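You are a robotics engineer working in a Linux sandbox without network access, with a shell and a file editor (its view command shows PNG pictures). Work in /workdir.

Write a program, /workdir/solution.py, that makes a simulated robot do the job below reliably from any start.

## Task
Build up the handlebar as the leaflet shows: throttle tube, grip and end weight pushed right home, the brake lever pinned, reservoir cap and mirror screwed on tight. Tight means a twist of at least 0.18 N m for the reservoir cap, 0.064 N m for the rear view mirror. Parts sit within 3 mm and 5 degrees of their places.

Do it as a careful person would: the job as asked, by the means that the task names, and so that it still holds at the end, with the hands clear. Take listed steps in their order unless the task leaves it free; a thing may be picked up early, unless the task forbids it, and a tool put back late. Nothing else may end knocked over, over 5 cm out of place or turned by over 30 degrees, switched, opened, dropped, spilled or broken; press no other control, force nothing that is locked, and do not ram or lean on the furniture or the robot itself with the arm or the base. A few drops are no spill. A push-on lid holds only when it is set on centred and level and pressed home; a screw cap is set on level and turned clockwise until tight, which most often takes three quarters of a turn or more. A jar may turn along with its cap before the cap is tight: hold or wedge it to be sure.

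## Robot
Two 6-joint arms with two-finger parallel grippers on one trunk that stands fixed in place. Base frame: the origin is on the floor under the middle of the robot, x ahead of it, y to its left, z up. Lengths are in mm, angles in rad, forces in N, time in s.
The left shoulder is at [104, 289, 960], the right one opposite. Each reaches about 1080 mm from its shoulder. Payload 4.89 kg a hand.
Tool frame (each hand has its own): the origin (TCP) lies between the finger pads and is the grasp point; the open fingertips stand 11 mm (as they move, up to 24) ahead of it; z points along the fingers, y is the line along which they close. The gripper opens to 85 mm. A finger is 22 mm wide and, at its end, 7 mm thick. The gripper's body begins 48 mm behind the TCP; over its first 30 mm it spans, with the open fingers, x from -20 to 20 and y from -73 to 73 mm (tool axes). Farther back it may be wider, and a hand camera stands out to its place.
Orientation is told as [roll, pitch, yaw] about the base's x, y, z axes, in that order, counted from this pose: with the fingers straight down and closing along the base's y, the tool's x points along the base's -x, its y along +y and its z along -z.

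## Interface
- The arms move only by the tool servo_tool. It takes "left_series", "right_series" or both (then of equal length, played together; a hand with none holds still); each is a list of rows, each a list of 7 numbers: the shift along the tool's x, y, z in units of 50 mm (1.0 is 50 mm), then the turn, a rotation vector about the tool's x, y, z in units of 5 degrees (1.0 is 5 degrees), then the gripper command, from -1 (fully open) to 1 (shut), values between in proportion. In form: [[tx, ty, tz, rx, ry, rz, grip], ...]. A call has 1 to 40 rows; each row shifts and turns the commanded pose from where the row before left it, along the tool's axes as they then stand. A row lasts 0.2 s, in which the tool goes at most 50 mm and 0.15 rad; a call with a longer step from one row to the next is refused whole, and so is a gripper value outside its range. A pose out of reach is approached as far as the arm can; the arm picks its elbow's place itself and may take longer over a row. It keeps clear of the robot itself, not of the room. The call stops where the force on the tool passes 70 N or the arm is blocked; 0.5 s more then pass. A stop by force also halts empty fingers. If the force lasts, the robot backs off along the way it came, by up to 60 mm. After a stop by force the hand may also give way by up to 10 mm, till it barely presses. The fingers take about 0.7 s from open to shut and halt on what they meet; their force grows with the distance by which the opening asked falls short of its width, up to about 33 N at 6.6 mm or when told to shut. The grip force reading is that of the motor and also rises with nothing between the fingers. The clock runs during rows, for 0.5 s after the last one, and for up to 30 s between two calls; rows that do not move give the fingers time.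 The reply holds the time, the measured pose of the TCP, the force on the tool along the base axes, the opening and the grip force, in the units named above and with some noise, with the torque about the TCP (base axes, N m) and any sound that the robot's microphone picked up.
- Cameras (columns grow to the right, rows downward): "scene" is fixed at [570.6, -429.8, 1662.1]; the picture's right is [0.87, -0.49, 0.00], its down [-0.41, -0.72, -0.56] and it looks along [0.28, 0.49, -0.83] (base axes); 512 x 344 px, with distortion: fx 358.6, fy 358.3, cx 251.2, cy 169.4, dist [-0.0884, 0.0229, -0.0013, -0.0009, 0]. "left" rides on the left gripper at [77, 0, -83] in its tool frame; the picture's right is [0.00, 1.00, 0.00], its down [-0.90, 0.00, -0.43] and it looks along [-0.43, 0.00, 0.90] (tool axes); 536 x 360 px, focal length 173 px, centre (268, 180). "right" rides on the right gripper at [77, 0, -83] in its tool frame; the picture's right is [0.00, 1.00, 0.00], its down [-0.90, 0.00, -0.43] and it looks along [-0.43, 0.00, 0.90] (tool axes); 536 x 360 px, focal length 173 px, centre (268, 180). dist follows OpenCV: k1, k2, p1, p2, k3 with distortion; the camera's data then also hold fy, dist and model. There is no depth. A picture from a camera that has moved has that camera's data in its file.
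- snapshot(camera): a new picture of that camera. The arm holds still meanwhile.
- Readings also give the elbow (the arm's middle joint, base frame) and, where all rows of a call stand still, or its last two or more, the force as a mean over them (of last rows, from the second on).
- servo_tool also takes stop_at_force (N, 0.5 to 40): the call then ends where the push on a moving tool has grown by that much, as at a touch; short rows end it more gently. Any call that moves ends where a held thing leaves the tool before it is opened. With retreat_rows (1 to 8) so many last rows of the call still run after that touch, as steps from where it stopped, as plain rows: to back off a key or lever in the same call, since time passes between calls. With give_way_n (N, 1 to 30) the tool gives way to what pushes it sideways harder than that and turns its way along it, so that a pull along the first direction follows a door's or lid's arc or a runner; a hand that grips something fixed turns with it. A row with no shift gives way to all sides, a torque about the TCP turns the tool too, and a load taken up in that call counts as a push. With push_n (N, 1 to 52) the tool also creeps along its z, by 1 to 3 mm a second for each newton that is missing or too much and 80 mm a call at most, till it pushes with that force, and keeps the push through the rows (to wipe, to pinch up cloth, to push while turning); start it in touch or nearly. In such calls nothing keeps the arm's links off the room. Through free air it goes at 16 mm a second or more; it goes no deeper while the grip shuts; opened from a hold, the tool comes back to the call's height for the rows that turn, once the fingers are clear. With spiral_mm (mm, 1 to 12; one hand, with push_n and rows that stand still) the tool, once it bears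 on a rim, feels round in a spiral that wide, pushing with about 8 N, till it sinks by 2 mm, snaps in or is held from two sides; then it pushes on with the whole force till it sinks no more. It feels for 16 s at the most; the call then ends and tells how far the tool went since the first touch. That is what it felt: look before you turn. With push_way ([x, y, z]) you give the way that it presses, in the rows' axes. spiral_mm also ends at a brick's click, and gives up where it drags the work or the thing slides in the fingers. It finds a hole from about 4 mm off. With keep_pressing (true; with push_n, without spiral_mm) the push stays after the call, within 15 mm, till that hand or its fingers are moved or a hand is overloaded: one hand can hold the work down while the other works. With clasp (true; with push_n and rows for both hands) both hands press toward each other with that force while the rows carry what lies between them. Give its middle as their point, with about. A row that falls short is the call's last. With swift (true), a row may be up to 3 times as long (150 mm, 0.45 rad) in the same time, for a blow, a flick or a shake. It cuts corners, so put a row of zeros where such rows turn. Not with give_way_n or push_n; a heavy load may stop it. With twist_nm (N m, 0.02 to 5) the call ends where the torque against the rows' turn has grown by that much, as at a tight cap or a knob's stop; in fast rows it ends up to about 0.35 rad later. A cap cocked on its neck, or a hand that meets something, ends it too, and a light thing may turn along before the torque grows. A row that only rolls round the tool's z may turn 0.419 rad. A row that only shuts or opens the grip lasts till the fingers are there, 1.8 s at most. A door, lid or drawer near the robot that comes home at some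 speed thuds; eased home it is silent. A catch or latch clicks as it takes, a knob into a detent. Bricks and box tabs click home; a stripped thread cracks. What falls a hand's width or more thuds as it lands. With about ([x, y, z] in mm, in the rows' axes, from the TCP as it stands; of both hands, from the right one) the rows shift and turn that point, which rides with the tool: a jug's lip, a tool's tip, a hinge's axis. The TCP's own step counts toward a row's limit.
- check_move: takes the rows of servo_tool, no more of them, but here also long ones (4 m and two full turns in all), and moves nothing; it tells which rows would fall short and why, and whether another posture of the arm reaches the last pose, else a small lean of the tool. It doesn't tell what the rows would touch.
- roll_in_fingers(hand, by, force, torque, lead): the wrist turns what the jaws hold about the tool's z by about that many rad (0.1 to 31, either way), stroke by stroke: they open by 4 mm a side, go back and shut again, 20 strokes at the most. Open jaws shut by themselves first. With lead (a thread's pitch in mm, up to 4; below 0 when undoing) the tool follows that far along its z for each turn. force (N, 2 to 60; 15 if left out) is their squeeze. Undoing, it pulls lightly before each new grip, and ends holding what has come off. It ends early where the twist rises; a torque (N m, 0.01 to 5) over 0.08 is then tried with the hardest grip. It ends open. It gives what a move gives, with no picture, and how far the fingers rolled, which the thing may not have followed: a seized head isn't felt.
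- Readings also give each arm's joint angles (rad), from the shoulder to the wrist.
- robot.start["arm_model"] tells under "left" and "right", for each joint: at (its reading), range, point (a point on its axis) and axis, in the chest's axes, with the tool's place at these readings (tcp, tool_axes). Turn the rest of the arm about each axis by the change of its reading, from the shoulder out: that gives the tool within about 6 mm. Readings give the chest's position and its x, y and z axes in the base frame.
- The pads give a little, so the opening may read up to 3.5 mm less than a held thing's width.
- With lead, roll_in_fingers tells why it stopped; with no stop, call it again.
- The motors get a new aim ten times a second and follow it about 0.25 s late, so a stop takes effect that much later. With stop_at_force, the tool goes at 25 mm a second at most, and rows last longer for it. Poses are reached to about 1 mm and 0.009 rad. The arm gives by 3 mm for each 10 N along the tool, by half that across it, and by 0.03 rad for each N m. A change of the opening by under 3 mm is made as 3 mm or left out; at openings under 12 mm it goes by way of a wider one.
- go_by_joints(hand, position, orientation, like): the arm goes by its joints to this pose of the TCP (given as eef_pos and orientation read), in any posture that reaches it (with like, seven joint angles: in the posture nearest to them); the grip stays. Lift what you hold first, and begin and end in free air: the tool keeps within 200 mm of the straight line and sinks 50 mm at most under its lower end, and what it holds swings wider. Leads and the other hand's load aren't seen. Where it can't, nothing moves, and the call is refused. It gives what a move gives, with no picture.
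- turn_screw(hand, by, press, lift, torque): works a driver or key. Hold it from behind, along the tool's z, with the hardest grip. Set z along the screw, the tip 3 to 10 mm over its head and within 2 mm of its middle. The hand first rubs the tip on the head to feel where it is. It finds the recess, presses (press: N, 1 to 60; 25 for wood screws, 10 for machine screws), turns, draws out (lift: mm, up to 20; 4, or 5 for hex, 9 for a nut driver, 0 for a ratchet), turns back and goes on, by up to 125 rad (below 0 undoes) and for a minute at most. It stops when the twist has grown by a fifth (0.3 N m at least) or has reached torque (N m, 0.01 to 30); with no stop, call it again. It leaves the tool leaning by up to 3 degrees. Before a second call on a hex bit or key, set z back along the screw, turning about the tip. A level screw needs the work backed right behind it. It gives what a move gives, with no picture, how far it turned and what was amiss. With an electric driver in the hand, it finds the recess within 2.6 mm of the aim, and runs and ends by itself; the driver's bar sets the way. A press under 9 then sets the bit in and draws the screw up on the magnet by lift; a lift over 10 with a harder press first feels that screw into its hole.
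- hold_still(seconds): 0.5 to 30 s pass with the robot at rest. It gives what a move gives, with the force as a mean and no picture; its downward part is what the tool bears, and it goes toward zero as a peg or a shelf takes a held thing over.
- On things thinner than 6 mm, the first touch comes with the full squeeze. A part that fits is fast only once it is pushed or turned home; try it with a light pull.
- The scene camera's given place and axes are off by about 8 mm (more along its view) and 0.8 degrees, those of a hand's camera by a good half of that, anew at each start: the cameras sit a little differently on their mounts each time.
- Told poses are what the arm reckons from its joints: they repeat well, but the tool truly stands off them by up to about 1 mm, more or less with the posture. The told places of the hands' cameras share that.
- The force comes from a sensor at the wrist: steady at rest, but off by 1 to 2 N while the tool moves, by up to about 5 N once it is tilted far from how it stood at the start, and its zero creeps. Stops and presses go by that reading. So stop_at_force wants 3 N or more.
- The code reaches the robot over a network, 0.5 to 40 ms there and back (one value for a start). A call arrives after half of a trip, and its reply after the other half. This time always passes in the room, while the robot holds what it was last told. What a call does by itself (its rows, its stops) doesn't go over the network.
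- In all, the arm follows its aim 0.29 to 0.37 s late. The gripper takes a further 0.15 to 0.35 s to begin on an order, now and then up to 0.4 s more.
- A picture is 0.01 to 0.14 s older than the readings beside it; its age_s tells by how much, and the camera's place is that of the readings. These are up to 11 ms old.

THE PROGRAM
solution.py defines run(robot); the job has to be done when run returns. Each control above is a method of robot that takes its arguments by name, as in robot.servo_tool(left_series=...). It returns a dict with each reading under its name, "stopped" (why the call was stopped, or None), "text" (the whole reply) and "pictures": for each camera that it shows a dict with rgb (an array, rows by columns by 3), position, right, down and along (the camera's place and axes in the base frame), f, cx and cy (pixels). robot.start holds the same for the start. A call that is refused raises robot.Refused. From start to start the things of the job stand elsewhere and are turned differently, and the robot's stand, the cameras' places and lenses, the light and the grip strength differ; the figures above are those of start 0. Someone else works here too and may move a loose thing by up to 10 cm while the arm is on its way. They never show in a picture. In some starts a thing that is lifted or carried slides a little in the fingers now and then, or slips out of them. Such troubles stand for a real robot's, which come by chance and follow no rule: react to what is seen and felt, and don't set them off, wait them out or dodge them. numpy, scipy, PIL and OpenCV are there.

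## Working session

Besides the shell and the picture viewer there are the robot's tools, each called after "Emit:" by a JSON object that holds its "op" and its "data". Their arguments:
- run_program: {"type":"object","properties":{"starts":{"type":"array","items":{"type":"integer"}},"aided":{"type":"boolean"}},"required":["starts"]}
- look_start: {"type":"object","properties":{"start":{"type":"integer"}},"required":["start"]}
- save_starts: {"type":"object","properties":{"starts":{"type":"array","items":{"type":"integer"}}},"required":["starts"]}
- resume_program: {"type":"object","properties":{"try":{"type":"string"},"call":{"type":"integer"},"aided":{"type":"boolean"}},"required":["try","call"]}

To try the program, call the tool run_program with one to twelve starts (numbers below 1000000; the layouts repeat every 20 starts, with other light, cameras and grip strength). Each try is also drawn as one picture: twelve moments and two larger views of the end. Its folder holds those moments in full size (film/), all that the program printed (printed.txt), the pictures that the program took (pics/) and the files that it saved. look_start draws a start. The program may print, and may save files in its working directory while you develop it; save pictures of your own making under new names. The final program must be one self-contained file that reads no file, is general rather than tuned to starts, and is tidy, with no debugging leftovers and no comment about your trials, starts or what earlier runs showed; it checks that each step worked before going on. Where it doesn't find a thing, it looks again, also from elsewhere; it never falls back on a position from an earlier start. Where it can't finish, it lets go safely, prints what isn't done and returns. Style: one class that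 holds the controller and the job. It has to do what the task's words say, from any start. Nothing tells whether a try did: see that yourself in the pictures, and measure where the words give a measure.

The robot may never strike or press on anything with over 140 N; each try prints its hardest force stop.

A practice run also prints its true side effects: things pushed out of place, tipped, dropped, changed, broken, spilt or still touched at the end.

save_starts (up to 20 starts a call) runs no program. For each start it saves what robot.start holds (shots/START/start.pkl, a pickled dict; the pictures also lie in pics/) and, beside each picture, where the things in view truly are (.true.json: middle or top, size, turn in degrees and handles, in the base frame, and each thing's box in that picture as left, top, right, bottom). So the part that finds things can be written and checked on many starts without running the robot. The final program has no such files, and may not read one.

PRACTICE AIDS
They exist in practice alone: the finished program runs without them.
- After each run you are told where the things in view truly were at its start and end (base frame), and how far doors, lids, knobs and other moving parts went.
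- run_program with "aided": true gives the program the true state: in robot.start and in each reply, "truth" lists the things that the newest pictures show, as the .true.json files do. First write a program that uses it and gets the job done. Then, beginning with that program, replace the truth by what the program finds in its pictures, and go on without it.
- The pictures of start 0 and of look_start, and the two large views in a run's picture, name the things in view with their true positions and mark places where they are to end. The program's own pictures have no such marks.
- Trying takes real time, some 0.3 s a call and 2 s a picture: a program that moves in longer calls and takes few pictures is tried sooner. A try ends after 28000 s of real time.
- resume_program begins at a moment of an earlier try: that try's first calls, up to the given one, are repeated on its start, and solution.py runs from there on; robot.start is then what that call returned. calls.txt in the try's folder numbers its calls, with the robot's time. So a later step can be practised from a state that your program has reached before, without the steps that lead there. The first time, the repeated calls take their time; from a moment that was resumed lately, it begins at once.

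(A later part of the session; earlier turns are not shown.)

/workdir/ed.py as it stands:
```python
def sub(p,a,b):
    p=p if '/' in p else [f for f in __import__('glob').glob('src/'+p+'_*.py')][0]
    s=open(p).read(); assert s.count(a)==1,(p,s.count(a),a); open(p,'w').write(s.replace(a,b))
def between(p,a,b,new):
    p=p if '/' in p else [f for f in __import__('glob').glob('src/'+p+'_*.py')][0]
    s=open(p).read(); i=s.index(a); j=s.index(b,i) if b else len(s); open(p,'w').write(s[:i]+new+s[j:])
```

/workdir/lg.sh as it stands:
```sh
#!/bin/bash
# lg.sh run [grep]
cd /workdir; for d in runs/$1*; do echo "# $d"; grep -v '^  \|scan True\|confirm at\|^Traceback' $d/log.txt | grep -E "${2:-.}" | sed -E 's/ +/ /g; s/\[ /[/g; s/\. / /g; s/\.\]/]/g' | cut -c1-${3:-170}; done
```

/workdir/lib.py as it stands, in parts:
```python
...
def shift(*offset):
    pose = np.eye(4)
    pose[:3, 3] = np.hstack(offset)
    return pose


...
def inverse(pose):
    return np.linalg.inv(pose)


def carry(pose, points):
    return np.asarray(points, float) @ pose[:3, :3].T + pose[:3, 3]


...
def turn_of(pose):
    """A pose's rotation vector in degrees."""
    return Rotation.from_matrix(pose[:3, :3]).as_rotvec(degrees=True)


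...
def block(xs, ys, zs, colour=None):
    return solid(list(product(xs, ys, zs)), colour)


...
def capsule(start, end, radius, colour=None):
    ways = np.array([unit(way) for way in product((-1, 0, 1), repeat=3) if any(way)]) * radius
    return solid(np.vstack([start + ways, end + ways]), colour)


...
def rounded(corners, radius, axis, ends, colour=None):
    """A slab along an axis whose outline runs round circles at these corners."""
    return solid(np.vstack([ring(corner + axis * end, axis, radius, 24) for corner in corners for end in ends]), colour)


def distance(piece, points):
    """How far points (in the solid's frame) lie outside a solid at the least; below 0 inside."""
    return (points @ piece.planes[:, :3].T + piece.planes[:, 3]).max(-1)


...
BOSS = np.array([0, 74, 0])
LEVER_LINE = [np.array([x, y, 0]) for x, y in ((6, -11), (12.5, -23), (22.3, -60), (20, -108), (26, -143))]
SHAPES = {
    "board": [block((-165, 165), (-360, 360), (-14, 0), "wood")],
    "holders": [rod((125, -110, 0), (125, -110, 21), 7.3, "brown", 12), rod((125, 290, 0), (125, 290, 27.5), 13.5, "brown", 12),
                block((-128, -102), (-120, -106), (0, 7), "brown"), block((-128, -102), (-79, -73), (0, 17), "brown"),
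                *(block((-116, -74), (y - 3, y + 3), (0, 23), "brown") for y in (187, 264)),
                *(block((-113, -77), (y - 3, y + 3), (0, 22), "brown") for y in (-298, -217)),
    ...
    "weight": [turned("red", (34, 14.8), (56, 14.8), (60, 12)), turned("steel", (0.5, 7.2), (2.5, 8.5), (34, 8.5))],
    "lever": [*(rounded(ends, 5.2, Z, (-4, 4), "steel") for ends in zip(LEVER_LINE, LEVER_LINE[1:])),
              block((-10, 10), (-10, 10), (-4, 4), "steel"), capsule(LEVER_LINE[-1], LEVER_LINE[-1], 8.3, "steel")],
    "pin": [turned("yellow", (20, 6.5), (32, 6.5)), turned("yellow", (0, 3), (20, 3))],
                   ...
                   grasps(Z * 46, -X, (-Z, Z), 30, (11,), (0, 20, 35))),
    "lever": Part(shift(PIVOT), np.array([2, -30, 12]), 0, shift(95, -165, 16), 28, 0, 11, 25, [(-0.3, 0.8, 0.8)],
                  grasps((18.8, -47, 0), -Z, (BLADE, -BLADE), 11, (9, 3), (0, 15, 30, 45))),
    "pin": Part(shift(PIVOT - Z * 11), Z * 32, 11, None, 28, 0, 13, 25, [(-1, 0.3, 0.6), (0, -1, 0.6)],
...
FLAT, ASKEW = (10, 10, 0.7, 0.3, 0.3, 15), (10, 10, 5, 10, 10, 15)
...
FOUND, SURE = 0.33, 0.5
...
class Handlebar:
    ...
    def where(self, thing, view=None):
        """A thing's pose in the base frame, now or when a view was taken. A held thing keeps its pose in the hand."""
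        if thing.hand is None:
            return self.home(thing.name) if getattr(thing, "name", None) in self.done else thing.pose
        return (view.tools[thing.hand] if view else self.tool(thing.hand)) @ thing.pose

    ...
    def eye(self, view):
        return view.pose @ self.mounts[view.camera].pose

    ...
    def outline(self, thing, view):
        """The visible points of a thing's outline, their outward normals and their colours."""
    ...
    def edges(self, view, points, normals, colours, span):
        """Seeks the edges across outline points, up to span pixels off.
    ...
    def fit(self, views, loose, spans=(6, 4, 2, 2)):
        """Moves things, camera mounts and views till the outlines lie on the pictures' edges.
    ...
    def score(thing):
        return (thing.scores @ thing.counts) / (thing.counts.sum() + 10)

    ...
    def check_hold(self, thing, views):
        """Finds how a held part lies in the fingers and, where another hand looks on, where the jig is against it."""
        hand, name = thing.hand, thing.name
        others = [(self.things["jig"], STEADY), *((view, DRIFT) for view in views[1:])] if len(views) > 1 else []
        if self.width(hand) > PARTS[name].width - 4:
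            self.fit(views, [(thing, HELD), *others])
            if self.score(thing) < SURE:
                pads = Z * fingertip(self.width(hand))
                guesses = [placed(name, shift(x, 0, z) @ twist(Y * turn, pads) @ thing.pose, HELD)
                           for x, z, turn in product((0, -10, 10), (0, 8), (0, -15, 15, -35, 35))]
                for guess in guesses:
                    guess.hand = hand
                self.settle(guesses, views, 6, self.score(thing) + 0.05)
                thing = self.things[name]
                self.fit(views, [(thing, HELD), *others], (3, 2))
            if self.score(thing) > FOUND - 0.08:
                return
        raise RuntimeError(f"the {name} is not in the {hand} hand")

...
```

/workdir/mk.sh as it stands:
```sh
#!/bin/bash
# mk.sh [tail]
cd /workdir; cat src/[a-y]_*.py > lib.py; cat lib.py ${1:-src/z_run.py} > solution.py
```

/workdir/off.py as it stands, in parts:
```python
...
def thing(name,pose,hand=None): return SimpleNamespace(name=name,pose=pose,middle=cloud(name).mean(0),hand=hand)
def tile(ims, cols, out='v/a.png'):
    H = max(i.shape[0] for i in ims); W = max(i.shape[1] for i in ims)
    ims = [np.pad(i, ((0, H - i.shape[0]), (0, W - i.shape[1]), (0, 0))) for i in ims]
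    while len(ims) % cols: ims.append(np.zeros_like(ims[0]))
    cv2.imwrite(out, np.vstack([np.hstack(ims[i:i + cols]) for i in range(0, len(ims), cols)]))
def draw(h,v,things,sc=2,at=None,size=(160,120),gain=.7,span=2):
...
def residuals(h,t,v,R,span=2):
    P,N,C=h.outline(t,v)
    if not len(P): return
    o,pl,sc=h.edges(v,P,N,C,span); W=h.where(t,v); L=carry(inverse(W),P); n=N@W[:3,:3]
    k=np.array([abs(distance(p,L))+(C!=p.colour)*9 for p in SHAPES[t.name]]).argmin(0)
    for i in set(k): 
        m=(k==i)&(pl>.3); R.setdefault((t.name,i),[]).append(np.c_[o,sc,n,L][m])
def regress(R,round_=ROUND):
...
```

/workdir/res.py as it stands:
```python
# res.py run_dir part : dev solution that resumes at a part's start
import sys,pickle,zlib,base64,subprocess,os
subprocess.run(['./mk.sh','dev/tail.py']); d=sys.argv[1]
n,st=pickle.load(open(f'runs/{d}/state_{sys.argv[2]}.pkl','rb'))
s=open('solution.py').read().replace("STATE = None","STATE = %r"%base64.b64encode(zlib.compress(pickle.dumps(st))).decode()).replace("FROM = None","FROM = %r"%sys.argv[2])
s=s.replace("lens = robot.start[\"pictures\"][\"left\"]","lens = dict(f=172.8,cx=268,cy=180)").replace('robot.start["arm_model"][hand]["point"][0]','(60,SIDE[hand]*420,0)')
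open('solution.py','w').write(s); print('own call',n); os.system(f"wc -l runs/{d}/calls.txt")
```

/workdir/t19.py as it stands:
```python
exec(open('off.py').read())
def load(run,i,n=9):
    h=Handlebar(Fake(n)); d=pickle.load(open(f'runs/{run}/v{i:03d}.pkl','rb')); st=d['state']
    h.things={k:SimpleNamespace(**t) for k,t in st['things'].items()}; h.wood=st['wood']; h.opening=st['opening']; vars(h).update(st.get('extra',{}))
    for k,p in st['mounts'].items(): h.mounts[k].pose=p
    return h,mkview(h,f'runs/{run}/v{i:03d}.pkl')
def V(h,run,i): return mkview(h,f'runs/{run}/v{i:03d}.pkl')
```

Emit:
{"op": "resume_program", "data": {"try": "035_start9", "call": 149, "aided": true}}

```text
start 9: the program ran to its end; ended at 678 s after 225 calls; force stops 0; side effects: bar lever is still touched; picture: runs/038_start9/film.png
truly, at the start (base frame, mm): throttle tube middle [709.0, -288.0, 782.0], turned -39.0 degrees; rubber grip middle [709.0, 200.0, 786.0], turned -119.0 degrees; bar end weight middle [689.0, -126.0, 776.0], turned -93.0 degrees; brake lever middle [911.0, -265.0, 770.0], turned -90.0 degrees; pivot pin middle [974.0, -115.0, 756.0], turned -118.0 degrees; rubber diaphragm middle [777.0, 249.0, 760.0], turned -164.0 degrees; diaphragm plate middle [813.0, 320.0, 759.0], turned 178.0 degrees; reservoir cap middle [869.0, 195.0, 763.0], turned -90.0 degrees; rear view mirror middle [929.0, 265.0, 835.0], turned -90.0 degrees
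truly, at the end (base frame, mm): throttle tube middle [804.0, -82.0, 833.0], turned 156.0 degrees; rubber grip middle [804.0, -85.0, 833.0], turned 0.0 degrees; bar end weight middle [804.0, -144.0, 833.0], turned 90.0 degrees; brake lever middle [858.0, -80.0, 842.0], turned -89.0 degrees; pivot pin middle [974.0, -115.0, 756.0], turned -118.0 degrees; reservoir cap middle [869.0, 195.0, 763.0], turned -90.0 degrees; rear view mirror middle [929.0, 265.0, 835.0], turned -90.0 degrees; handlebar middle [819.0, -4.0, 812.0], turned -90.0 degrees; handlebar board middle [804.0, -30.0, 761.0], turned -90.0 degrees; handlebar leaflet middle [1142.0, 18.0, 873.0], turned -79.0 degrees
Trying anew: the lever does not go in.
Trying anew: the lever does not go in.
Trying anew: the lever does not go in.
Trying anew: the lever does not go in.
Trying anew: the lever does not go in.
CRASH File "solution.py", line 1270, in recover
    self.bring(thing, pose, LIFT)
    ~~~~~~~~~~^^^^^^^^^^^^^^^^^^^
  File "solution.py", line 1064, in bring
    raise RuntimeError(f"the {name} cannot be set in as it lies in the fingers")
RuntimeError: the lever cannot be set in as it lies in the fingers
```

```bash
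cd /workdir; ./lg.sh 038 . 1000 | head -60
```

```text
# runs/038_start9
[4 v2 337s] lever locate at [106.9 -235.2 16.5] tilt 0 s.65/149,.61/150 ERR [0.1 -0.5 0.2] tilt 0
[12 v5 352s] lever take at [106.8 -235.5 16.5] tilt 0 s.65/150,.59/151,.69/167,.64/171,.61/166 r w10.8 F[-0.1 0.9 0.6]
[14 v6 354s] lever check_hold at [107.3 -235.6 58.3] tilt 7 s.69/115 r w10.8 F[0.1 1.4 -0.3] ERR [0.5 -0.9 2 ] tilt 1
[18 v8 362s] lever check_hold off [2.4 -28.5 14.1] 1.8 s.53/116,.32/60 r w10.8 F[0.3 0.6 0.2] ERR [-0.5 -0.3 6.1] tilt 7
[22 v10 367s] lever check_hold off [1.9 -29.9 12.7] 0.9 s.53/119,.30/62 r w10.8 F[-0.3 0.8 0.9] ERR [0.3 0.7 7.1] tilt 6
[23 v10 370s] lever line_up off [2.4 -29.8 12.6] 0.3 s.53/119,.30/62 r w10.8 F[-0.2 0.7 2.7]
[24 v10 371s] lever push True off [2.6 -30 11.8] 0.1 s.53/119,.30/62 r w10.8 F[0.1 0.6 0.4]
[25 v10 372s] lever seat_lever False off [3.5 -30 12.9] 0.1 s.53/119,.30/62 r w10.8 F[0.1 0.9 -0.1]
[29 v12 375s] lever check_hold off [1.7 -30 12.4] 1.9 s.55/116,.25/59 r w10.8 F[-0.2 1 -0.3] ERR [0.2 0.2 5.9] tilt 5
[30 v12 377s] lever line_up off [1.9 -29.9 12.3] 0.2 s.55/116,.25/59 r w10.8 F[-0.1 0 0.7]
[31 v12 378s] lever push True off [2 -29.8 12.3] 0.3 s.55/116,.25/59 r w10.8 F[-0.2 0.5 1.1]
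[32 v12 379s] lever seat_lever False off [2.7 -29.9 12.2] 0.2 s.55/116,.25/59 r w10.8 F[0 0.6 0.5]
[36 v14 383s] lever check_hold off [2.6 -30.3 12 ] 1.0 s.55/119,.33/63 r w10.8 F[0 0.5 0.6] ERR [0.9 0.5 7 ] tilt 6
[37 v14 385s] lever line_up off [1.7 -30.4 12.2] 0.3 s.55/119,.33/63 r w10.8 F[-0.4 0.9 0.1]
[38 v14 386s] lever push True off [1.9 -30.4 11.7] 0.3 s.55/119,.33/63 r w10.8 F[0.2 0.7 0.2]
[39 v14 387s] lever seat_lever False off [2.4 -30.3 12.1] 0.3 s.55/119,.33/63 r w10.8 F[0.2 0.2 0.1]
[43 v14 395s] lever push True at [106.6 -235 28.3] tilt 0 s.55/119,.33/63 r w10.8 F[0.6 0.5 1.4]
[45 v14 398s] lever let_go at [106.6 -235 28.3] tilt 0 s.55/119,.33/63
[45 v14 398s] lever recover at [106.6 -235 28.3] tilt 0 s.55/119,.33/63
[50 v16 410s] lever locate at [105.8 -235.7 16.8] tilt 0 s.64/144,.62/151 ERR [0.1 0 0.5] tilt 0
[58 v19 424s] lever take at [105.9 -236 16.7] tilt 0 s.64/144,.61/147,.66/165,.65/171,.61/162 r w11.3 F[0 1.1 0.9]
[60 v20 426s] lever check_hold at [106.6 -236 57.3] tilt 7 s.70/116 r w11.3 F[0 1 -0.6] ERR [0.8 -0.3 1 ] tilt 1
[64 v22 434s] lever check_hold off [3.2 -29.6 15.3] 1.5 s.54/115,.36/63 r w10.8 F[-0.3 0.8 -0.1] ERR [0.5 -0.1 4.9] tilt 7
[68 v24 438s] lever check_hold off [2.2 -29.7 11.8] 0.9 s.55/117,.31/62 r w10.8 F[0.1 0.9 0.3] ERR [-0.1 -0 4.4] tilt 7
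[69 v24 441s] lever line_up off [2.2 -30.9 12.4] 0.2 s.55/117,.31/62 r w10.8 F[0.3 0.6 0.2]
[70 v24 442s] lever push True off [2.2 -30.9 12 ] 0.3 s.55/117,.31/62 r w10.8 F[0.2 0.7 1.3]
[71 v24 443s] lever seat_lever False off [3.2 -29.6 12 ] 0.3 s.55/117,.31/62 r w10.8 F[-0.1 0.6 1 ]
[75 v26 446s] lever check_hold off [2 -30.4 12.7] 1.3 s.55/118,.31/63 r w10.8 F[0.1 0.6 0.1] ERR [-0.1 0.1 5.9] tilt 7
[76 v26 449s] lever line_up off [2 -30.2 12.3] 0.4 s.55/118,.31/63 r w10.8 F[0.1 0.5 0.5]
[77 v26 450s] lever push True off [2.1 -30 12.2] 0.3 s.55/118,.31/63 r w10.8 F[-0.1 1 1.7]
[78 v26 451s] lever seat_lever False off [3 -30.1 12.4] 0.3 s.55/118,.31/63 r w10.8 F[0.2 1.4 1.3]
[82 v28 454s] lever check_hold off [1.8 -29.9 12.3] 2.7 s.54/117,.25/58 r w10.8 F[0.5 0.7 0.5] ERR [1.2 -0.4 3.6] tilt 6
[86 v30 460s] lever check_hold off [1.9 -30.9 13 ] 1.8 s.55/120,.28/62 r w10.8 F[-0.2 0.5 -0.2] ERR [-0 0.8 6.8] tilt 8
[87 v30 462s] lever line_up off [2.5 -29.9 13.2] 0.4 s.55/120,.28/62 r w10.8 F[0.4 0.2 2.7]
[88 v30 463s] lever push True off [2.4 -29.9 12.4] 0.5 s.55/120,.28/62 r w10.8 F[0.5 0.5 0.6]
[89 v30 464s] lever seat_lever False off [3.5 -29.9 13.5] 0.4 s.55/120,.28/62 r w10.8 F[0.1 0.2 0 ]
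[93 v30 472s] lever push True at [107.9 -234.9 28.9] tilt 0 s.55/120,.28/62 r w10.8 F[0 0.9 1.2]
[95 v30 476s] lever let_go at [107.9 -234.9 28.9] tilt 0 s.55/120,.28/62
[95 v30 476s] lever recover at [107.9 -234.9 28.9] tilt 0 s.55/120,.28/62
[100 v32 487s] lever locate at [107.6 -236 16.5] tilt 0 s.67/146,.59/150 ERR [0.8 -0.2 0.2] tilt 0
[108 v35 501s] lever take at [107.7 -236.3 16.6] tilt 0 s.67/142,.58/152,.69/164,.65/169,.62/166 r w10.8 F[-0.2 0.7 0.9]
[110 v36 503s] lever check_hold at [108 -236.2 57.4] tilt 7 s.70/116 r w10.8 F[-0.1 0.9 -0.2] ERR [0.2 -0.5 2.1] tilt 0
[114 v38 510s] lever check_hold off [3 -29.4 14.3] 1.4 s.55/119,.29/62 r w10.8 F[0.1 0.7 0.1] ERR [0.6 -0.1 3 ] tilt 7
[115 v38 512s] lever line_up off [2.1 -29.9 12.2] 0.3 s.55/119,.29/62 r w10.8 F[0.1 0.4 0.2]
[116 v38 514s] lever push True off [2.2 -29.8 12.2] 0.3 s.55/119,.29/62 r w10.8 F[-0.1 0 1 ]
[117 v38 515s] lever seat_lever False off [3.3 -29.9 12.3] 0.3 s.55/119,.29/62 r w10.8 F[0 0.3 0.5]
[121 v40 518s] lever check_hold off [2.4 -30.1 12.2] 2.8 s.55/118,.31/66 r w10.8 F[0.4 0.6 -0.1] ERR [0.6 0.5 6.3] tilt 8
[125 v42 522s] lever check_hold off [1.3 -29.7 13.1] 1.0 s.55/121,.25/62 r w10.8 F[0 0.4 0.6] ERR [0.4 0.1 6 ] tilt 6
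[126 v42 526s] lever line_up off [1.9 -30.7 12.9] 0.4 s.55/121,.25/62 r w10.8 F[0.1 0.6 3.3]
[127 v42 527s] lever push True off [1.9 -30.9 12.3] 0.3 s.55/121,.25/62 r w10.8 F[0 0.1 0 ]
[128 v42 528s] lever seat_lever False off [2.8 -29.6 12.3] 0.3 s.55/121,.25/62 r w10.8 F[0 0.4 0.1]
[132 v44 531s] lever check_hold off [1.9 -30.5 13.5] 0.9 s.56/115,.26/62 r w10.8 F[0.1 1.1 -0.3] ERR [0.3 0 6.3] tilt 5
[133 v44 534s] lever line_up off [2.3 -30.3 12.6] 0.1 s.56/115,.26/62 r w10.8 F[-0.3 0 0.9]
[134 v44 535s] lever push True off [2.5 -30.1 12.5] 0.2 s.56/115,.26/62 r w10.8 F[-0.1 0.5 1.5]
[135 v44 536s] lever seat_lever False off [3.4 -30.3 12.7] 0.1 s.56/115,.26/62 r w10.8 F[-0.1 0.7 1.1]
[139 v44 544s] lever push True at [107.5 -234.2 28.7] tilt 0 s.56/115,.26/62 r w10.8 F[0.4 -0.1 1.1]
[141 v44 547s] lever let_go at [107.5 -234.2 28.7] tilt 0 s.56/115,.26/62
[141 v44 547s] lever recover at [107.5 -234.2 28.7] tilt 0 s.56/115,.26/62
[146 v46 558s] lever locate at [107.9 -235.7 16.2] tilt 1 s.66/138,.59/151 ERR [1.1 -1 -0.1] tilt 0
```

```bash
cd /workdir; cat > t20.py <<'E'
exec(open('t19.py').read())
R='038_start9'; h,v=load(R,5); t=h.things['lever']; B=h.things['board'].pose; print(inverse(B)@t.pose)
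vs=[V(h,R,i) for i in (1,2,3,4,5)]; Rr={}
for v in vs: residuals(h,t,v,Rr,3)
regress(Rr)
tile([draw(h,v,[t],6,carry(h.where(t),(3,-15,0)),(85,85),span=3) for v in vs]+[draw(h,v,[t],6,carry(h.where(t),(22,-125,0)),(85,85),span=3) for v in vs[:1]],3)
E
python3 t20.py
```

```text
[[   1.     -0.      0.     94.31]
 [   0.      1.     -0.   -164.97]
 [  -0.      0.      1.     16.74]
 [   0.      0.      0.      1.  ]]
('lever', np.int64(0)) 96 [0.8, 17.7, -28.2, -5.8, -4.0, 4.0] x0,x1,y0,y1,z0,z1 [-0.1  0.5 -0.   0.3 -0.1 -0.1] mad 0.54 0.33
('lever', np.int64(1)) 203 [7.3, 27.5, -65.2, -17.8, -4.0, 4.0] x0,x1,y0,y1,z0,z1 [-0.5  0.1 -0.2  0.2 -0.2 -0.1] mad 0.41 0.22
('lever', np.int64(2)) 203 [14.8, 27.5, -113.2, -54.8, -4.0, 4.0] x0,x1,y0,y1,z0,z1 [-0.2  0.3 -0.2  0.  -0.3 -0. ] mad 0.34 0.19
('lever', np.int64(3)) 78 [14.8, 31.2, -148.2, -102.8, -4.0, 4.0] x0,x1,y0,y1,z0,z1 [-0.3  0.2 -0.1  0.  -0.2  0.1] mad 0.39 0.18
('lever', np.int64(4)) 166 [-10.0, 10.0, -10.0, 10.0, -4.0, 4.0] x0,x1,y0,y1,z0,z1 [-0.6  1.3 -0.4  0.  -0.1 -0. ] mad 0.82 0.18
('lever', np.int64(5)) 43 [17.7, 34.3, -151.3, -134.7, -8.3, 8.3] x0,x1,y0,y1,z0,z1 [ 0.   0.3 -0.4  0.1 -0.   0.3] mad 0.72 0.36
```

View /workdir/v/a.png

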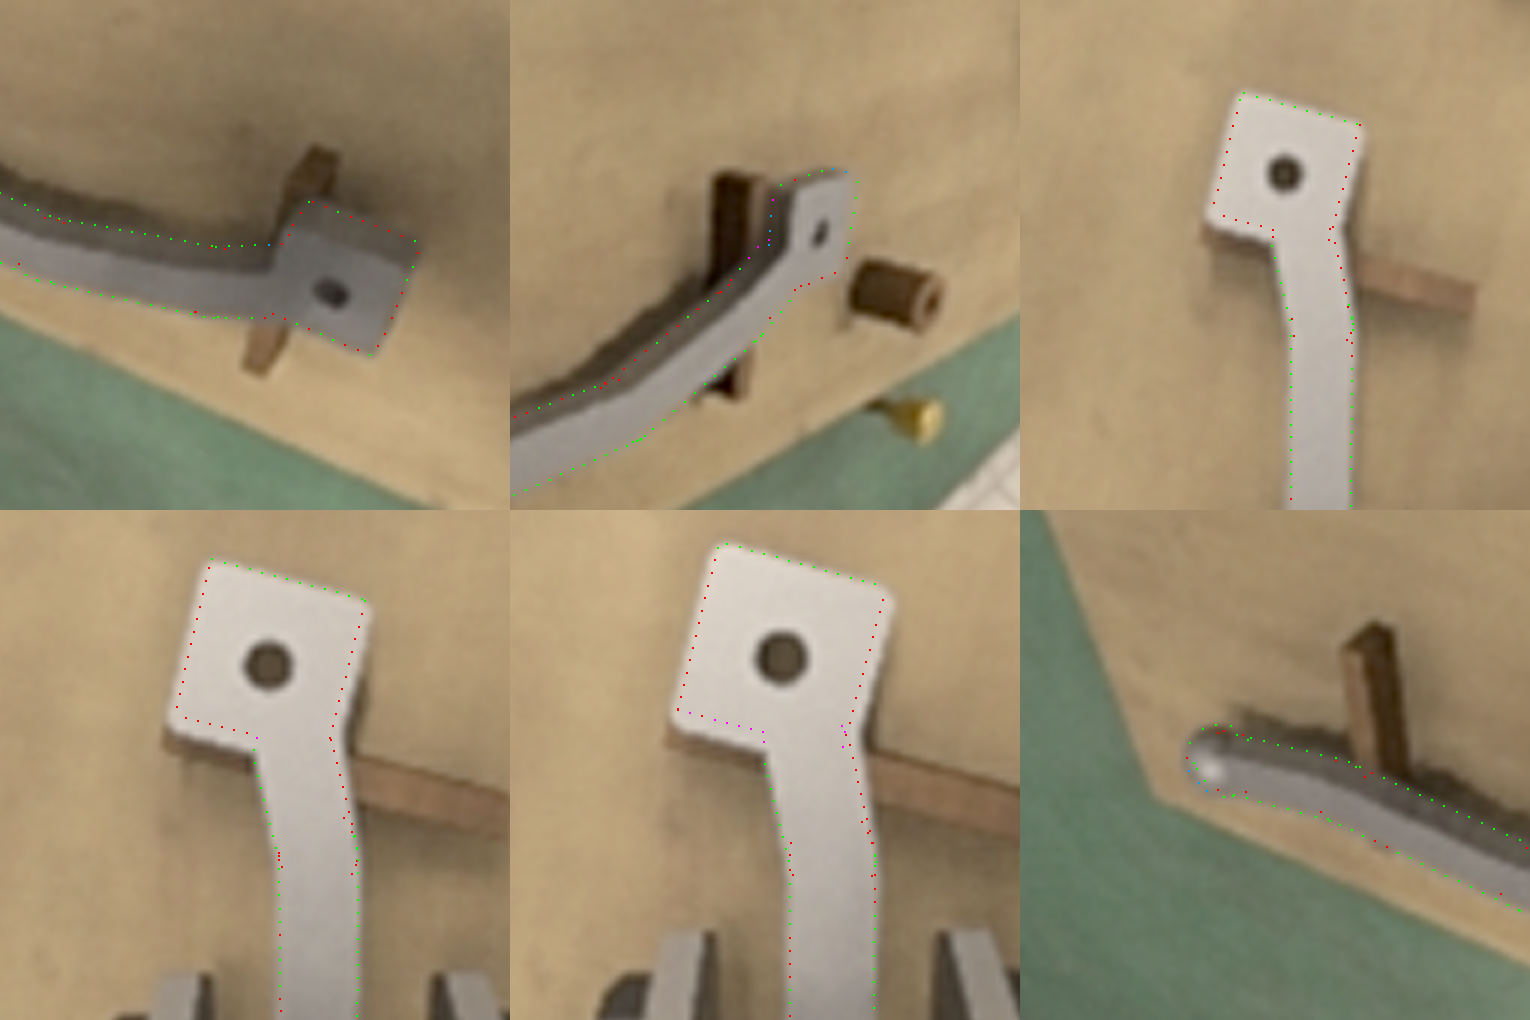

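```bash
cd /workdir; cat > t22.py <<'E'
exec(open('t19.py').read())
def refine(name,make,p0,sets,sig=1.5,rounds=5):
    """sets: (h, thing, views, loose extras)"""
    p=np.array(p0,float)
    def support(shape,idx,n): return np.array([ (shape[i].points@m).max() for i,m in zip(idx,n)])
    for it in range(rounds):
        SHAPES[name]=make(p); A=[];b=[];W=[]; K=len(sets)
        for k,(h,t,vs,slack) in enumerate(sets):
            h.fit(vs,[(t,slack)],(3,2))
            for v in vs:
                P,N,C=h.outline(t,v)
                if not len(P): continue
                o,pl,sc=h.edges(v,P,N,C,3); Wp=h.where(t,v); L=carry(inverse(Wp),P); n=N@Wp[:3,:3]
                idx=np.array([abs(distance(q,L))+abs((q.points@n.T).max(0)-(L*n).sum(1))+(C!=q.colour)*9 for q in SHAPES[name]]).argmin(0)
                s0=support(SHAPES[name],idx,n); J=np.stack([(support(make(p+e*.1),idx,n)-s0)/.1 for e in np.eye(len(p))],1)
                E=np.zeros((len(P),6*K)); E[:,6*k:6*k+6]=np.c_[n,np.radians(np.cross(L-t.middle,n))]
                A.append(np.c_[J,E]*sc[:,None]); b.append(o); W.append(pl)
        A=np.vstack(A);b=np.concatenate(b);W=np.concatenate(W); x=np.zeros(A.shape[1]); st=np.r_[np.ones(len(p))/np.array(sig)**2,np.ones(6*K)*.3]
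        for _ in range(6):
            w=W/(1+((b-A@x)/.5)**2); x=np.linalg.solve(A.T*w@A+np.diag(st),A.T*w@b)
        p+=x[:len(p)]; print(it,np.median(abs(b[W>.3])).round(2),p.round(1).tolist(),flush=True)
    SHAPES[name]=make(p); return p
E
cat > t20.py <<'E'
exec(open('t22.py').read())
def make(p):
    Ln=[np.array([x,y,0]) for x,y in ((p[0],-10),(p[1],p[2]),(p[3],p[4]),(p[5],p[6]),(p[7],p[8]))]
    return [*(rounded(e,p[9],Z,(-p[10],p[10]),'steel') for e in zip(Ln,Ln[1:])),block((-p[11],p[11]),(-p[12],p[12]),(-p[10],p[10]),'steel'),capsule(Ln[-1],Ln[-1],p[13],'steel')]
sets=[]
for R,ids in (('038_start9',(1,2,3,4,5)),('038_start9',(15,16,17,18,19)),('035_start9',(31,32,33,34,35))):
    h,v=load(R,ids[-1]); sets.append((h,h.things['lever'],[V(h,R,i) for i in ids],ASKEW))
refine('lever',make,[6,12.5,-23,22.3,-60,20,-108,26,-143,5.4,4,11,11,8.3],sets)
for h,t,vs,_ in sets: E=inverse(h.things['board'].pose)@t.pose; print(E[:3,3],turn_of(E),t.scores)
h,t,vs,_=sets[0]
tile([draw(h,v,[t],4,carry(h.where(t),(13,-60,0)),(130,200),span=3) for v in vs[:4]],4)
E
timeout 500 python3 t20.py
```

```text
0 0.26 [6.4, 12.5, -23.2, 21.9, -59.8, 19.9, -109.0, 26.0, -143.0, 5.7, 4.2, 11.1, 11.0, 8.5]
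1 0.22 [6.5, 12.4, -23.2, 21.6, -59.6, 19.7, -109.3, 25.9, -143.0, 5.7, 4.1, 11.1, 11.0, 8.5]
2 0.22 [6.6, 12.3, -23.4, 21.3, -59.3, 19.6, -109.4, 25.7, -143.1, 5.7, 4.1, 11.1, 11.0, 8.5]
3 0.22 [6.5, 12.3, -23.6, 21.1, -59.4, 19.4, -109.5, 25.4, -143.2, 5.7, 4.2, 11.1, 11.0, 8.6]
4 0.22 [6.5, 12.2, -23.3, 21.0, -59.4, 19.2, -109.6, 25.1, -143.2, 5.7, 4.2, 11.1, 11.0, 8.6]
[  94.88 -165.96   16.27] [ 0.42 -1.04  0.43] [0.7  0.67 0.79 0.83 0.81]
[  92.95 -166.69   16.27] [ 0.36 -1.26  1.25] [0.67 0.67 0.79 0.82 0.8 ]
[  94.85 -166.04   15.99] [ 0.37 -1.31  0.52] [0.68 0.66 0.79 0.72 0.73]
```

View /workdir/v/a.png

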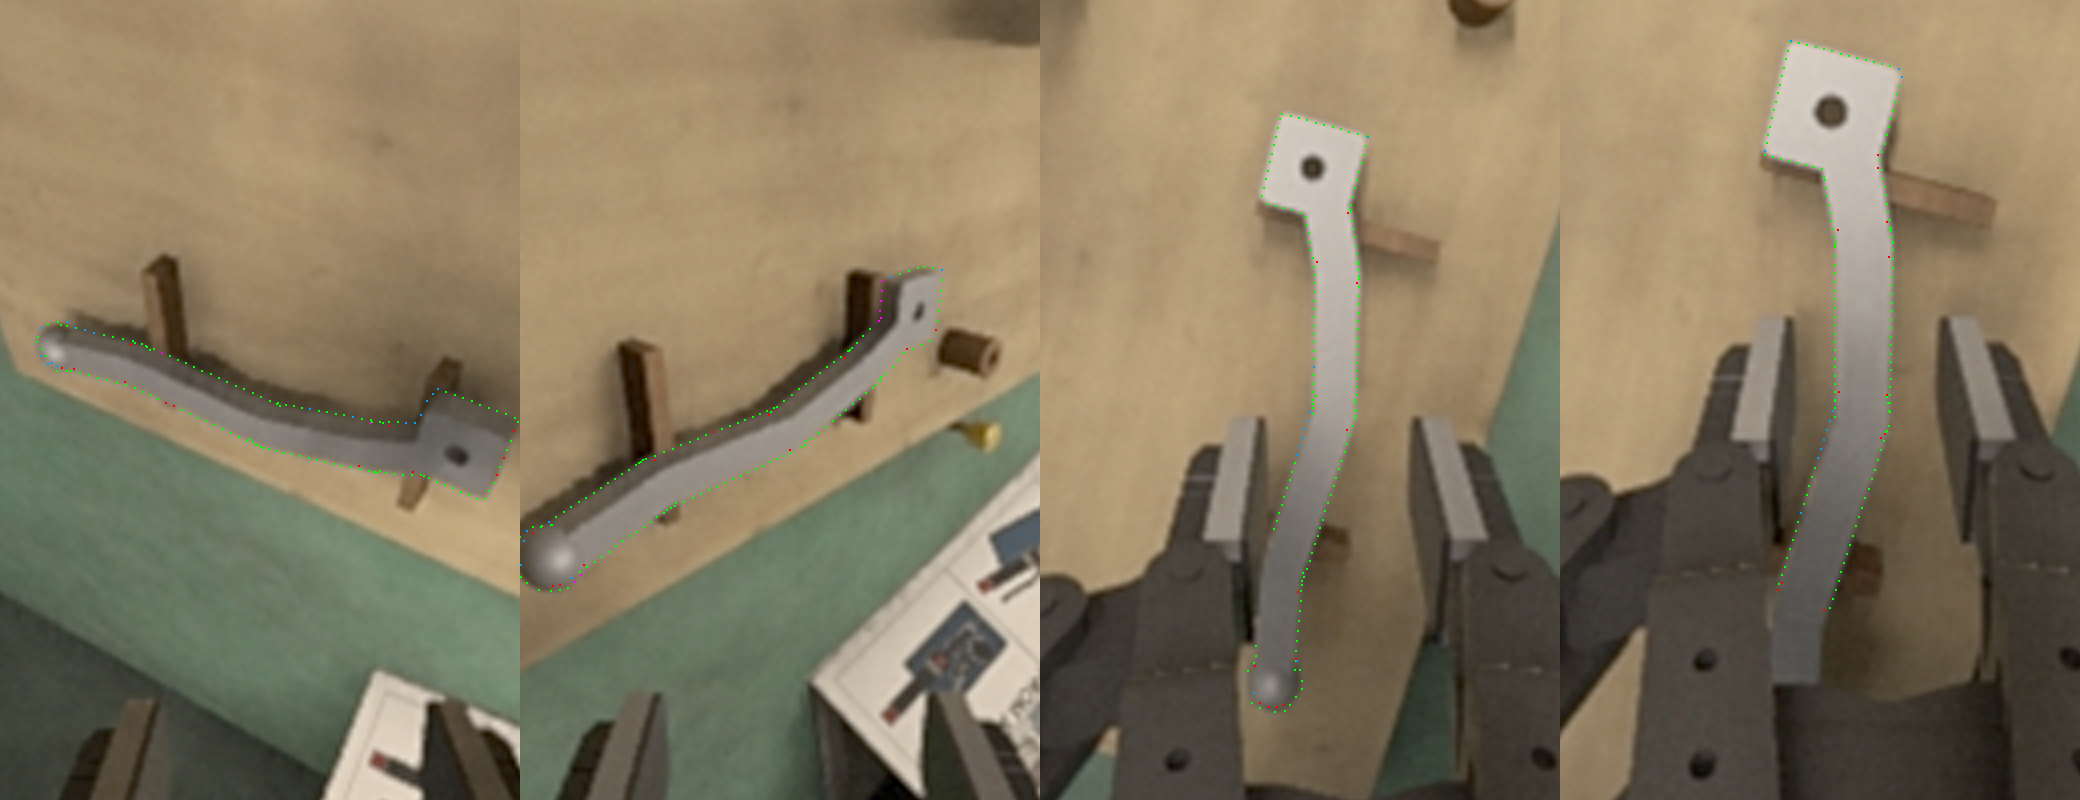

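```bash
cd /workdir; python3 - <<'E'
from ed import *
sub('b','((6, -11), (12.5, -23), (22.3, -60), (20, -108), (26, -143))','((6.5, -10), (12.4, -23.4), (21.6, -59.5), (20, -109.6), (26, -143.2))')
sub('b','rounded(ends, 5.2, Z, (-4, 4), "steel")','rounded(ends, 5.65, Z, (-4.1, 4.1), "steel")')
sub('b','block((-10, 10), (-10, 10), (-4, 4), "steel"), capsule(LEVER_LINE[-1], LEVER_LINE[-1], 8.3, "steel")','block((-11, 11), (-11, 11), (-4.1, 4.1), "steel"), capsule(LEVER_LINE[-1], LEVER_LINE[-1], 8.5, "steel")')
sub('c','shift(95, -165, 16)','shift(95, -166, 16)')
sub('c','(18.8, -47, 0)','(18.2, -46, 0)')
sub('g','''            if self.score(thing) < SURE:
                pads''','''            if thing.scores[thing.counts > 20].min(initial=1) < SURE:
                pads''')
sub('g','product((0, -10, 10), (0, 8), (0, -15, 15, -35, 35))','product((0, -10, 10), (0, 8), (0, -8, 8, -20, 20, -35, 35))')
E
python3 res.py 035_start9 lever
```

```text
303 runs/035_start9/calls.txt
own call 91
```

Emit:
{"op": "resume_program", "data": {"try": "035_start9", "call": 149, "aided": true}}

```text
start 9: the program ran to its end; ended at 541 s after 109 calls; force stops 0; side effects: bar lever is still touched; picture: runs/039_start9/film.png
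truly, at the start (base frame, mm): throttle tube middle [709.0, -288.0, 782.0], turned -39.0 degrees; rubber grip middle [709.0, 200.0, 786.0], turned -119.0 degrees; bar end weight middle [689.0, -126.0, 776.0], turned -93.0 degrees; brake lever middle [911.0, -265.0, 770.0], turned -90.0 degrees; pivot pin middle [974.0, -115.0, 756.0], turned -118.0 degrees; rubber diaphragm middle [777.0, 249.0, 760.0], turned -164.0 degrees; diaphragm plate middle [813.0, 320.0, 759.0], turned 178.0 degrees; reservoir cap middle [869.0, 195.0, 763.0], turned -90.0 degrees; rear view mirror middle [929.0, 265.0, 835.0], turned -90.0 degrees
truly, at the end (base frame, mm): rubber grip middle [804.0, -85.0, 833.0], turned 0.0 degrees; bar end weight middle [804.0, -144.0, 833.0], turned 90.0 degrees; brake lever middle [858.0, -79.0, 833.0], turned -90.0 degrees; pivot pin middle [974.0, -115.0, 756.0], turned -118.0 degrees; rubber diaphragm middle [777.0, 249.0, 760.0], turned -164.0 degrees; diaphragm plate middle [813.0, 320.0, 759.0], turned 178.0 degrees; rear view mirror middle [929.0, 265.0, 835.0], turned -90.0 degrees; handlebar middle [819.0, -4.0, 812.0], turned -90.0 degrees; handlebar board middle [804.0, -30.0, 761.0], turned -90.0 degrees; handlebar leaflet middle [1142.0, 18.0, 873.0], turned -79.0 degrees
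Trying anew: the lever is not in the left hand.
CRASH File "solution.py", line 1270, in recover
    self.bring(thing, pose, LIFT)
    ~~~~~~~~~~^^^^^^^^^^^^^^^^^^^
  File "solution.py", line 1064, in bring
    raise RuntimeError(f"the {name} cannot be set in as it lies in the fingers")
RuntimeError: the lever cannot be set in as it lies in the fingers
```

```bash
cd /workdir; ./lg.sh 039 . 150 | head -70
```

```text
# runs/039_start9
[4 v2 337s] lever locate at [107.3 -235.8 16.2] tilt 0 s.70/159,.64/155 ERR [0.5 -1 -0.1] tilt 0
[12 v5 353s] lever take at [107.1 -235.9 16.5] tilt 0 s.70/160,.65/153,.79/169,.82/169,.79/166 r w10.8 F[-0.1 1.1 1.2]
[14 v6 355s] lever check_hold at [107.3 -235.5 54.3] tilt 2 s.77/112 r w10.8 F[-0.2 0.8 0 ] ERR [0.5 -0.8 -1 ] tilt 0
[18 v8 362s] lever check_hold off [1.5 -30.3 12.4] 1.1 s.59/114,.53/57 r w10.8 F[0.2 1.1 0.1] ERR [0.3 -0.6 0.7] tilt 1
[19 v8 364s] lever line_up off [1.8 -29.6 11.6] 0.3 s.59/114,.53/57 r w10.8 F[0.2 1.1 0.1]
[20 v8 366s] lever push True off [2.3 -29.3 -0.2] 0.2 s.59/114,.53/57 r w10.8 F[-0.1 0.6 1.5]
[21 v8 370s] lever push True off [2.6 -5.2 -0.1] 0.2 s.59/114,.53/57 r w10.8 F[0.2 1.7 1.2]
[22 v8 372s] lever seat_lever False off [3.5 -30 -0.2] 0.1 s.59/114,.53/57 r w10.8 F[-0.1 1.6 0.2]
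[26 v10 376s] lever check_hold off [1.8 -29.8 11.5] 0.6 s.59/113,.42/59 r w10.8 F[0 1.4 0.1] ERR [0.4 -1.2 0.5] tilt 0
[27 v10 379s] lever line_up off [2 -30 12] 0.3 s.59/113,.42/59 r w10.8 F[0.2 1.3 0.3]
[28 v10 381s] lever push True off [1.9 -29.8 0.1] 0.3 s.59/113,.42/59 r w10.8 F[0 1.1 0.7]
[29 v10 385s] lever push True off [2.1 -2.7 0 ] 0.3 s.59/113,.42/59 r w10.8 F[0.4 1.6 1.8]
[30 v10 387s] lever seat_lever False off [3.7 -30 0.1] 0.3 s.59/113,.42/59 r w10.8 F[0.1 1.2 0.2]
[34 v12 391s] lever check_hold off [1.9 -30 11.8] 0.8 s.58/113,.50/59 r w10.8 F[0.3 1.1 0 ] ERR [0.4 -0.6 1.8] tilt 1
[35 v12 393s] lever line_up off [1.8 -30.1 12 ] 0.1 s.58/113,.50/59 r w10.8 F[-0.2 1.1 0.2]
[36 v12 396s] lever push True off [2 -29.9 0.1] 0.4 s.58/113,.50/59 r w10.8 F[0.3 0.8 0.6]
[37 v12 400s] lever push True off [2.5 0.5 0.4] 0.3 s.58/113,.50/59 r w10.8 F[-0.3 -0.3 0.9]
[38 v12 402s] lever push True off [-0.4 0.4 0.4] 0.3 s.58/113,.50/59 r w10.8 F[1.5 1.2 1 ]
[38 v12 402s] lever seat_lever True off [-0.4 0.4 0.4] 0.3 s.58/113,.50/59 r w10.8 F[1.5 1.2 1 ]
[40 v12 405s] lever let_go off [-0.4 0.4 0.4] 0.3 s.58/113,.50/59
[45 v14 416s] lever locate off [2.9 0.4 -1.5] 4.3 s.61/136,.64/135 ERR [1.5 -0.7 -0 ] tilt 2
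[49 v15 426s] lever confirm off [0.4 0 0.8] 3.8 s.61/128,.62/139,.59/102 ERR [0.5 -0.8 0.9] tilt 2
[51 v16 429s] lever confirm off [0.2 -0 0.7] 3.2 s.60/129,.61/142,.60/103,.59/90 ERR [0.3 -0.8 0.9] tilt 2
[53 v17 430s] lever confirm off [0.1 -0.1 0.8] 3.3 s.60/129,.62/139,.59/102,.60/90,.50/95 ERR [0.4 -0.8 0.9] tilt 2
[54 v17 432s] lever take off [1.7 0.5 0.9] 4.6 s.60/129,.62/139,.59/102,.60/90,.50/95 l w11.3 F[-0.2 0.4 1.1]
[56 v18 434s] lever check_hold off [2.8 -29.8 -0.7] 4.1 s.35/92 l w11.3 F[-0.8 0.7 0.8] ERR [-0.1 0.3 0.2] tilt 2
[60 v20 443s] lever check_hold off [1 -29.3 12.6] 0.8 s.32/131,.51/80 l w11.3 F[-0.1 -0.1 0 ] ERR [0.3 0.8 0.9] tilt 2
[61 v20 446s] lever line_up off [2 -29.9 12.5] 0.2 s.32/131,.51/80 l w11.3 F[-0.2 0.2 0.4]
[62 v20 448s] lever push True off [2.3 -29.8 -2.2] 0.2 s.32/131,.51/80 l w10.8 F[-0.3 0 1.9]
[63 v20 453s] lever push True off [1.9 0.9 -1.2] 0.1 s.32/131,.51/80 l w10.8 F[-0.8 -0.8 1.6]
[64 v20 454s] lever push True off [-1 1 -1.2] 0.3 s.32/131,.51/80 l w11.3 F[0.5 -0.4 1.2]
[64 v20 454s] lever seat_lever True off [-1 1 -1.2] 0.3 s.32/131,.51/80 l w11.3 F[0.5 -0.4 1.2]
[66 v20 458s] lever let_go off [-1 1 -1.2] 0.3 s.32/131,.51/80
[71 v22 470s] lever locate off [3.9 1.8 -3.2] 3.9 s.59/131,.64/125 ERR [1.3 0.9 -0.4] tilt 2
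[75 v23 479s] lever confirm off [0.4 0.6 0.2] 2.0 s.57/137,.59/138,.53/117 ERR [-0.2 -0.1 1 ] tilt 2
[77 v24 482s] lever confirm off [0.2 -0 0.5] 2.3 s.58/138,.60/140,.51/116,.63/132 ERR [-0.2 -0.7 1.1] tilt 2
[79 v25 484s] lever confirm off [0.1 -0 0.6] 2.3 s.57/138,.60/138,.50/118,.63/134,.57/131 ERR [-0.2 -0.6 1.1] tilt 2
[80 v25 486s] lever take off [1.8 0.5 0.7] 4.1 s.57/138,.60/138,.50/118,.63/134,.57/131 l w11.3 F[-0.7 -1.6 1.4]
[82 v26 487s] lever check_hold off [3.2 -29.3 0.6] 3.8 s.47/124 l w10.8 F[-0.5 0.6 0.4] ERR [-0.2 -0.1 0.5] tilt 2
[86 v28 495s] lever check_hold off [3.4 -30.7 9.6] 1.0 s.36/145,.54/74 l w10.8 F[0 -0.1 0 ] ERR [0 -0.5 0.1] tilt 1
[87 v28 498s] lever line_up off [1.5 -29.6 11.9] 0.1 s.36/145,.54/74 l w10.8 F[-0.3 0.2 0 ]
[88 v28 501s] lever push True off [1.4 -29.7 -1.4] 0.2 s.36/145,.54/74 l w10.8 F[-0.1 0 2.1]
[89 v28 505s] lever push True off [0.8 -0.3 -1.7] 0.1 s.36/145,.54/74 l w10.8 F[-0.1 -1 0.2]
[90 v28 507s] lever push True off [-0.1 -0.2 -1.6] 0.1 s.36/145,.54/74 l w10.8 F[0.1 -0.3 0.4]
[90 v28 507s] lever seat_lever True off [-0.1 -0.2 -1.6] 0.1 s.36/145,.54/74 l w10.8 F[0.1 -0.3 0.4]
[92 v28 510s] lever let_go off [-0.1 -0.2 -1.6] 0.1 s.36/145,.54/74
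[97 v30 522s] lever locate off [2.1 0.2 -0.7] 4.2 s.59/137,.61/143 ERR [1.1 0.2 0.1] tilt 2
[98] MISS right [1.5 -2.8 -1.3] 14 "time_s: 525.7\nleft_eef_pos: [500.5, 479.3, 1100.0]\nleft_orientation: [0.003, 0.0, 0.0]\nleft_contact_force: [0.3
[101 v31 531s] lever confirm off [0.3 -0 0.6] 2.7 s.58/138,.61/138,.65/101 ERR [0.3 0.1 0.6] tilt 2
[103 v32 534s] lever confirm off [0.1 -0.1 0.2] 1.8 s.58/140,.61/138,.64/101,.53/91 ERR [0.1 0.1 0.5] tilt 2
[105 v33 535s] lever confirm off [0 -0.1 0.8] 3.0 s.57/138,.61/138,.64/103,.51/97,.45/88 ERR [0 0 0.9] tilt 2
[106 v33 537s] lever take off [1.5 0.4 0.9] 4.5 s.57/138,.61/138,.64/103,.51/97,.45/88 l w10.8 F[-0.3 0.1 1.8]
[108 v34 539s] lever check_hold FAILED the lever is not in the left hand off [2.3 -30.2 -0.5] 3.9 s.26/95 l w10.8 F[-0.3 0.9 0.7] ERR [-0.6 -1.1 0.7] 
[109 v34 541s] lever recover FAILED the lever cannot be set in as it lies in the fingers off [2.3 -30.2 -0.5] 3.9 s.26/95 l w10.8 F[-0.7 0.5 0.9]
== lever cpu 28
RuntimeError: the lever is not in the left hand
During handling of the above exception, another exception occurred:
RuntimeError: the lever cannot be set in as it lies in the fingers
```

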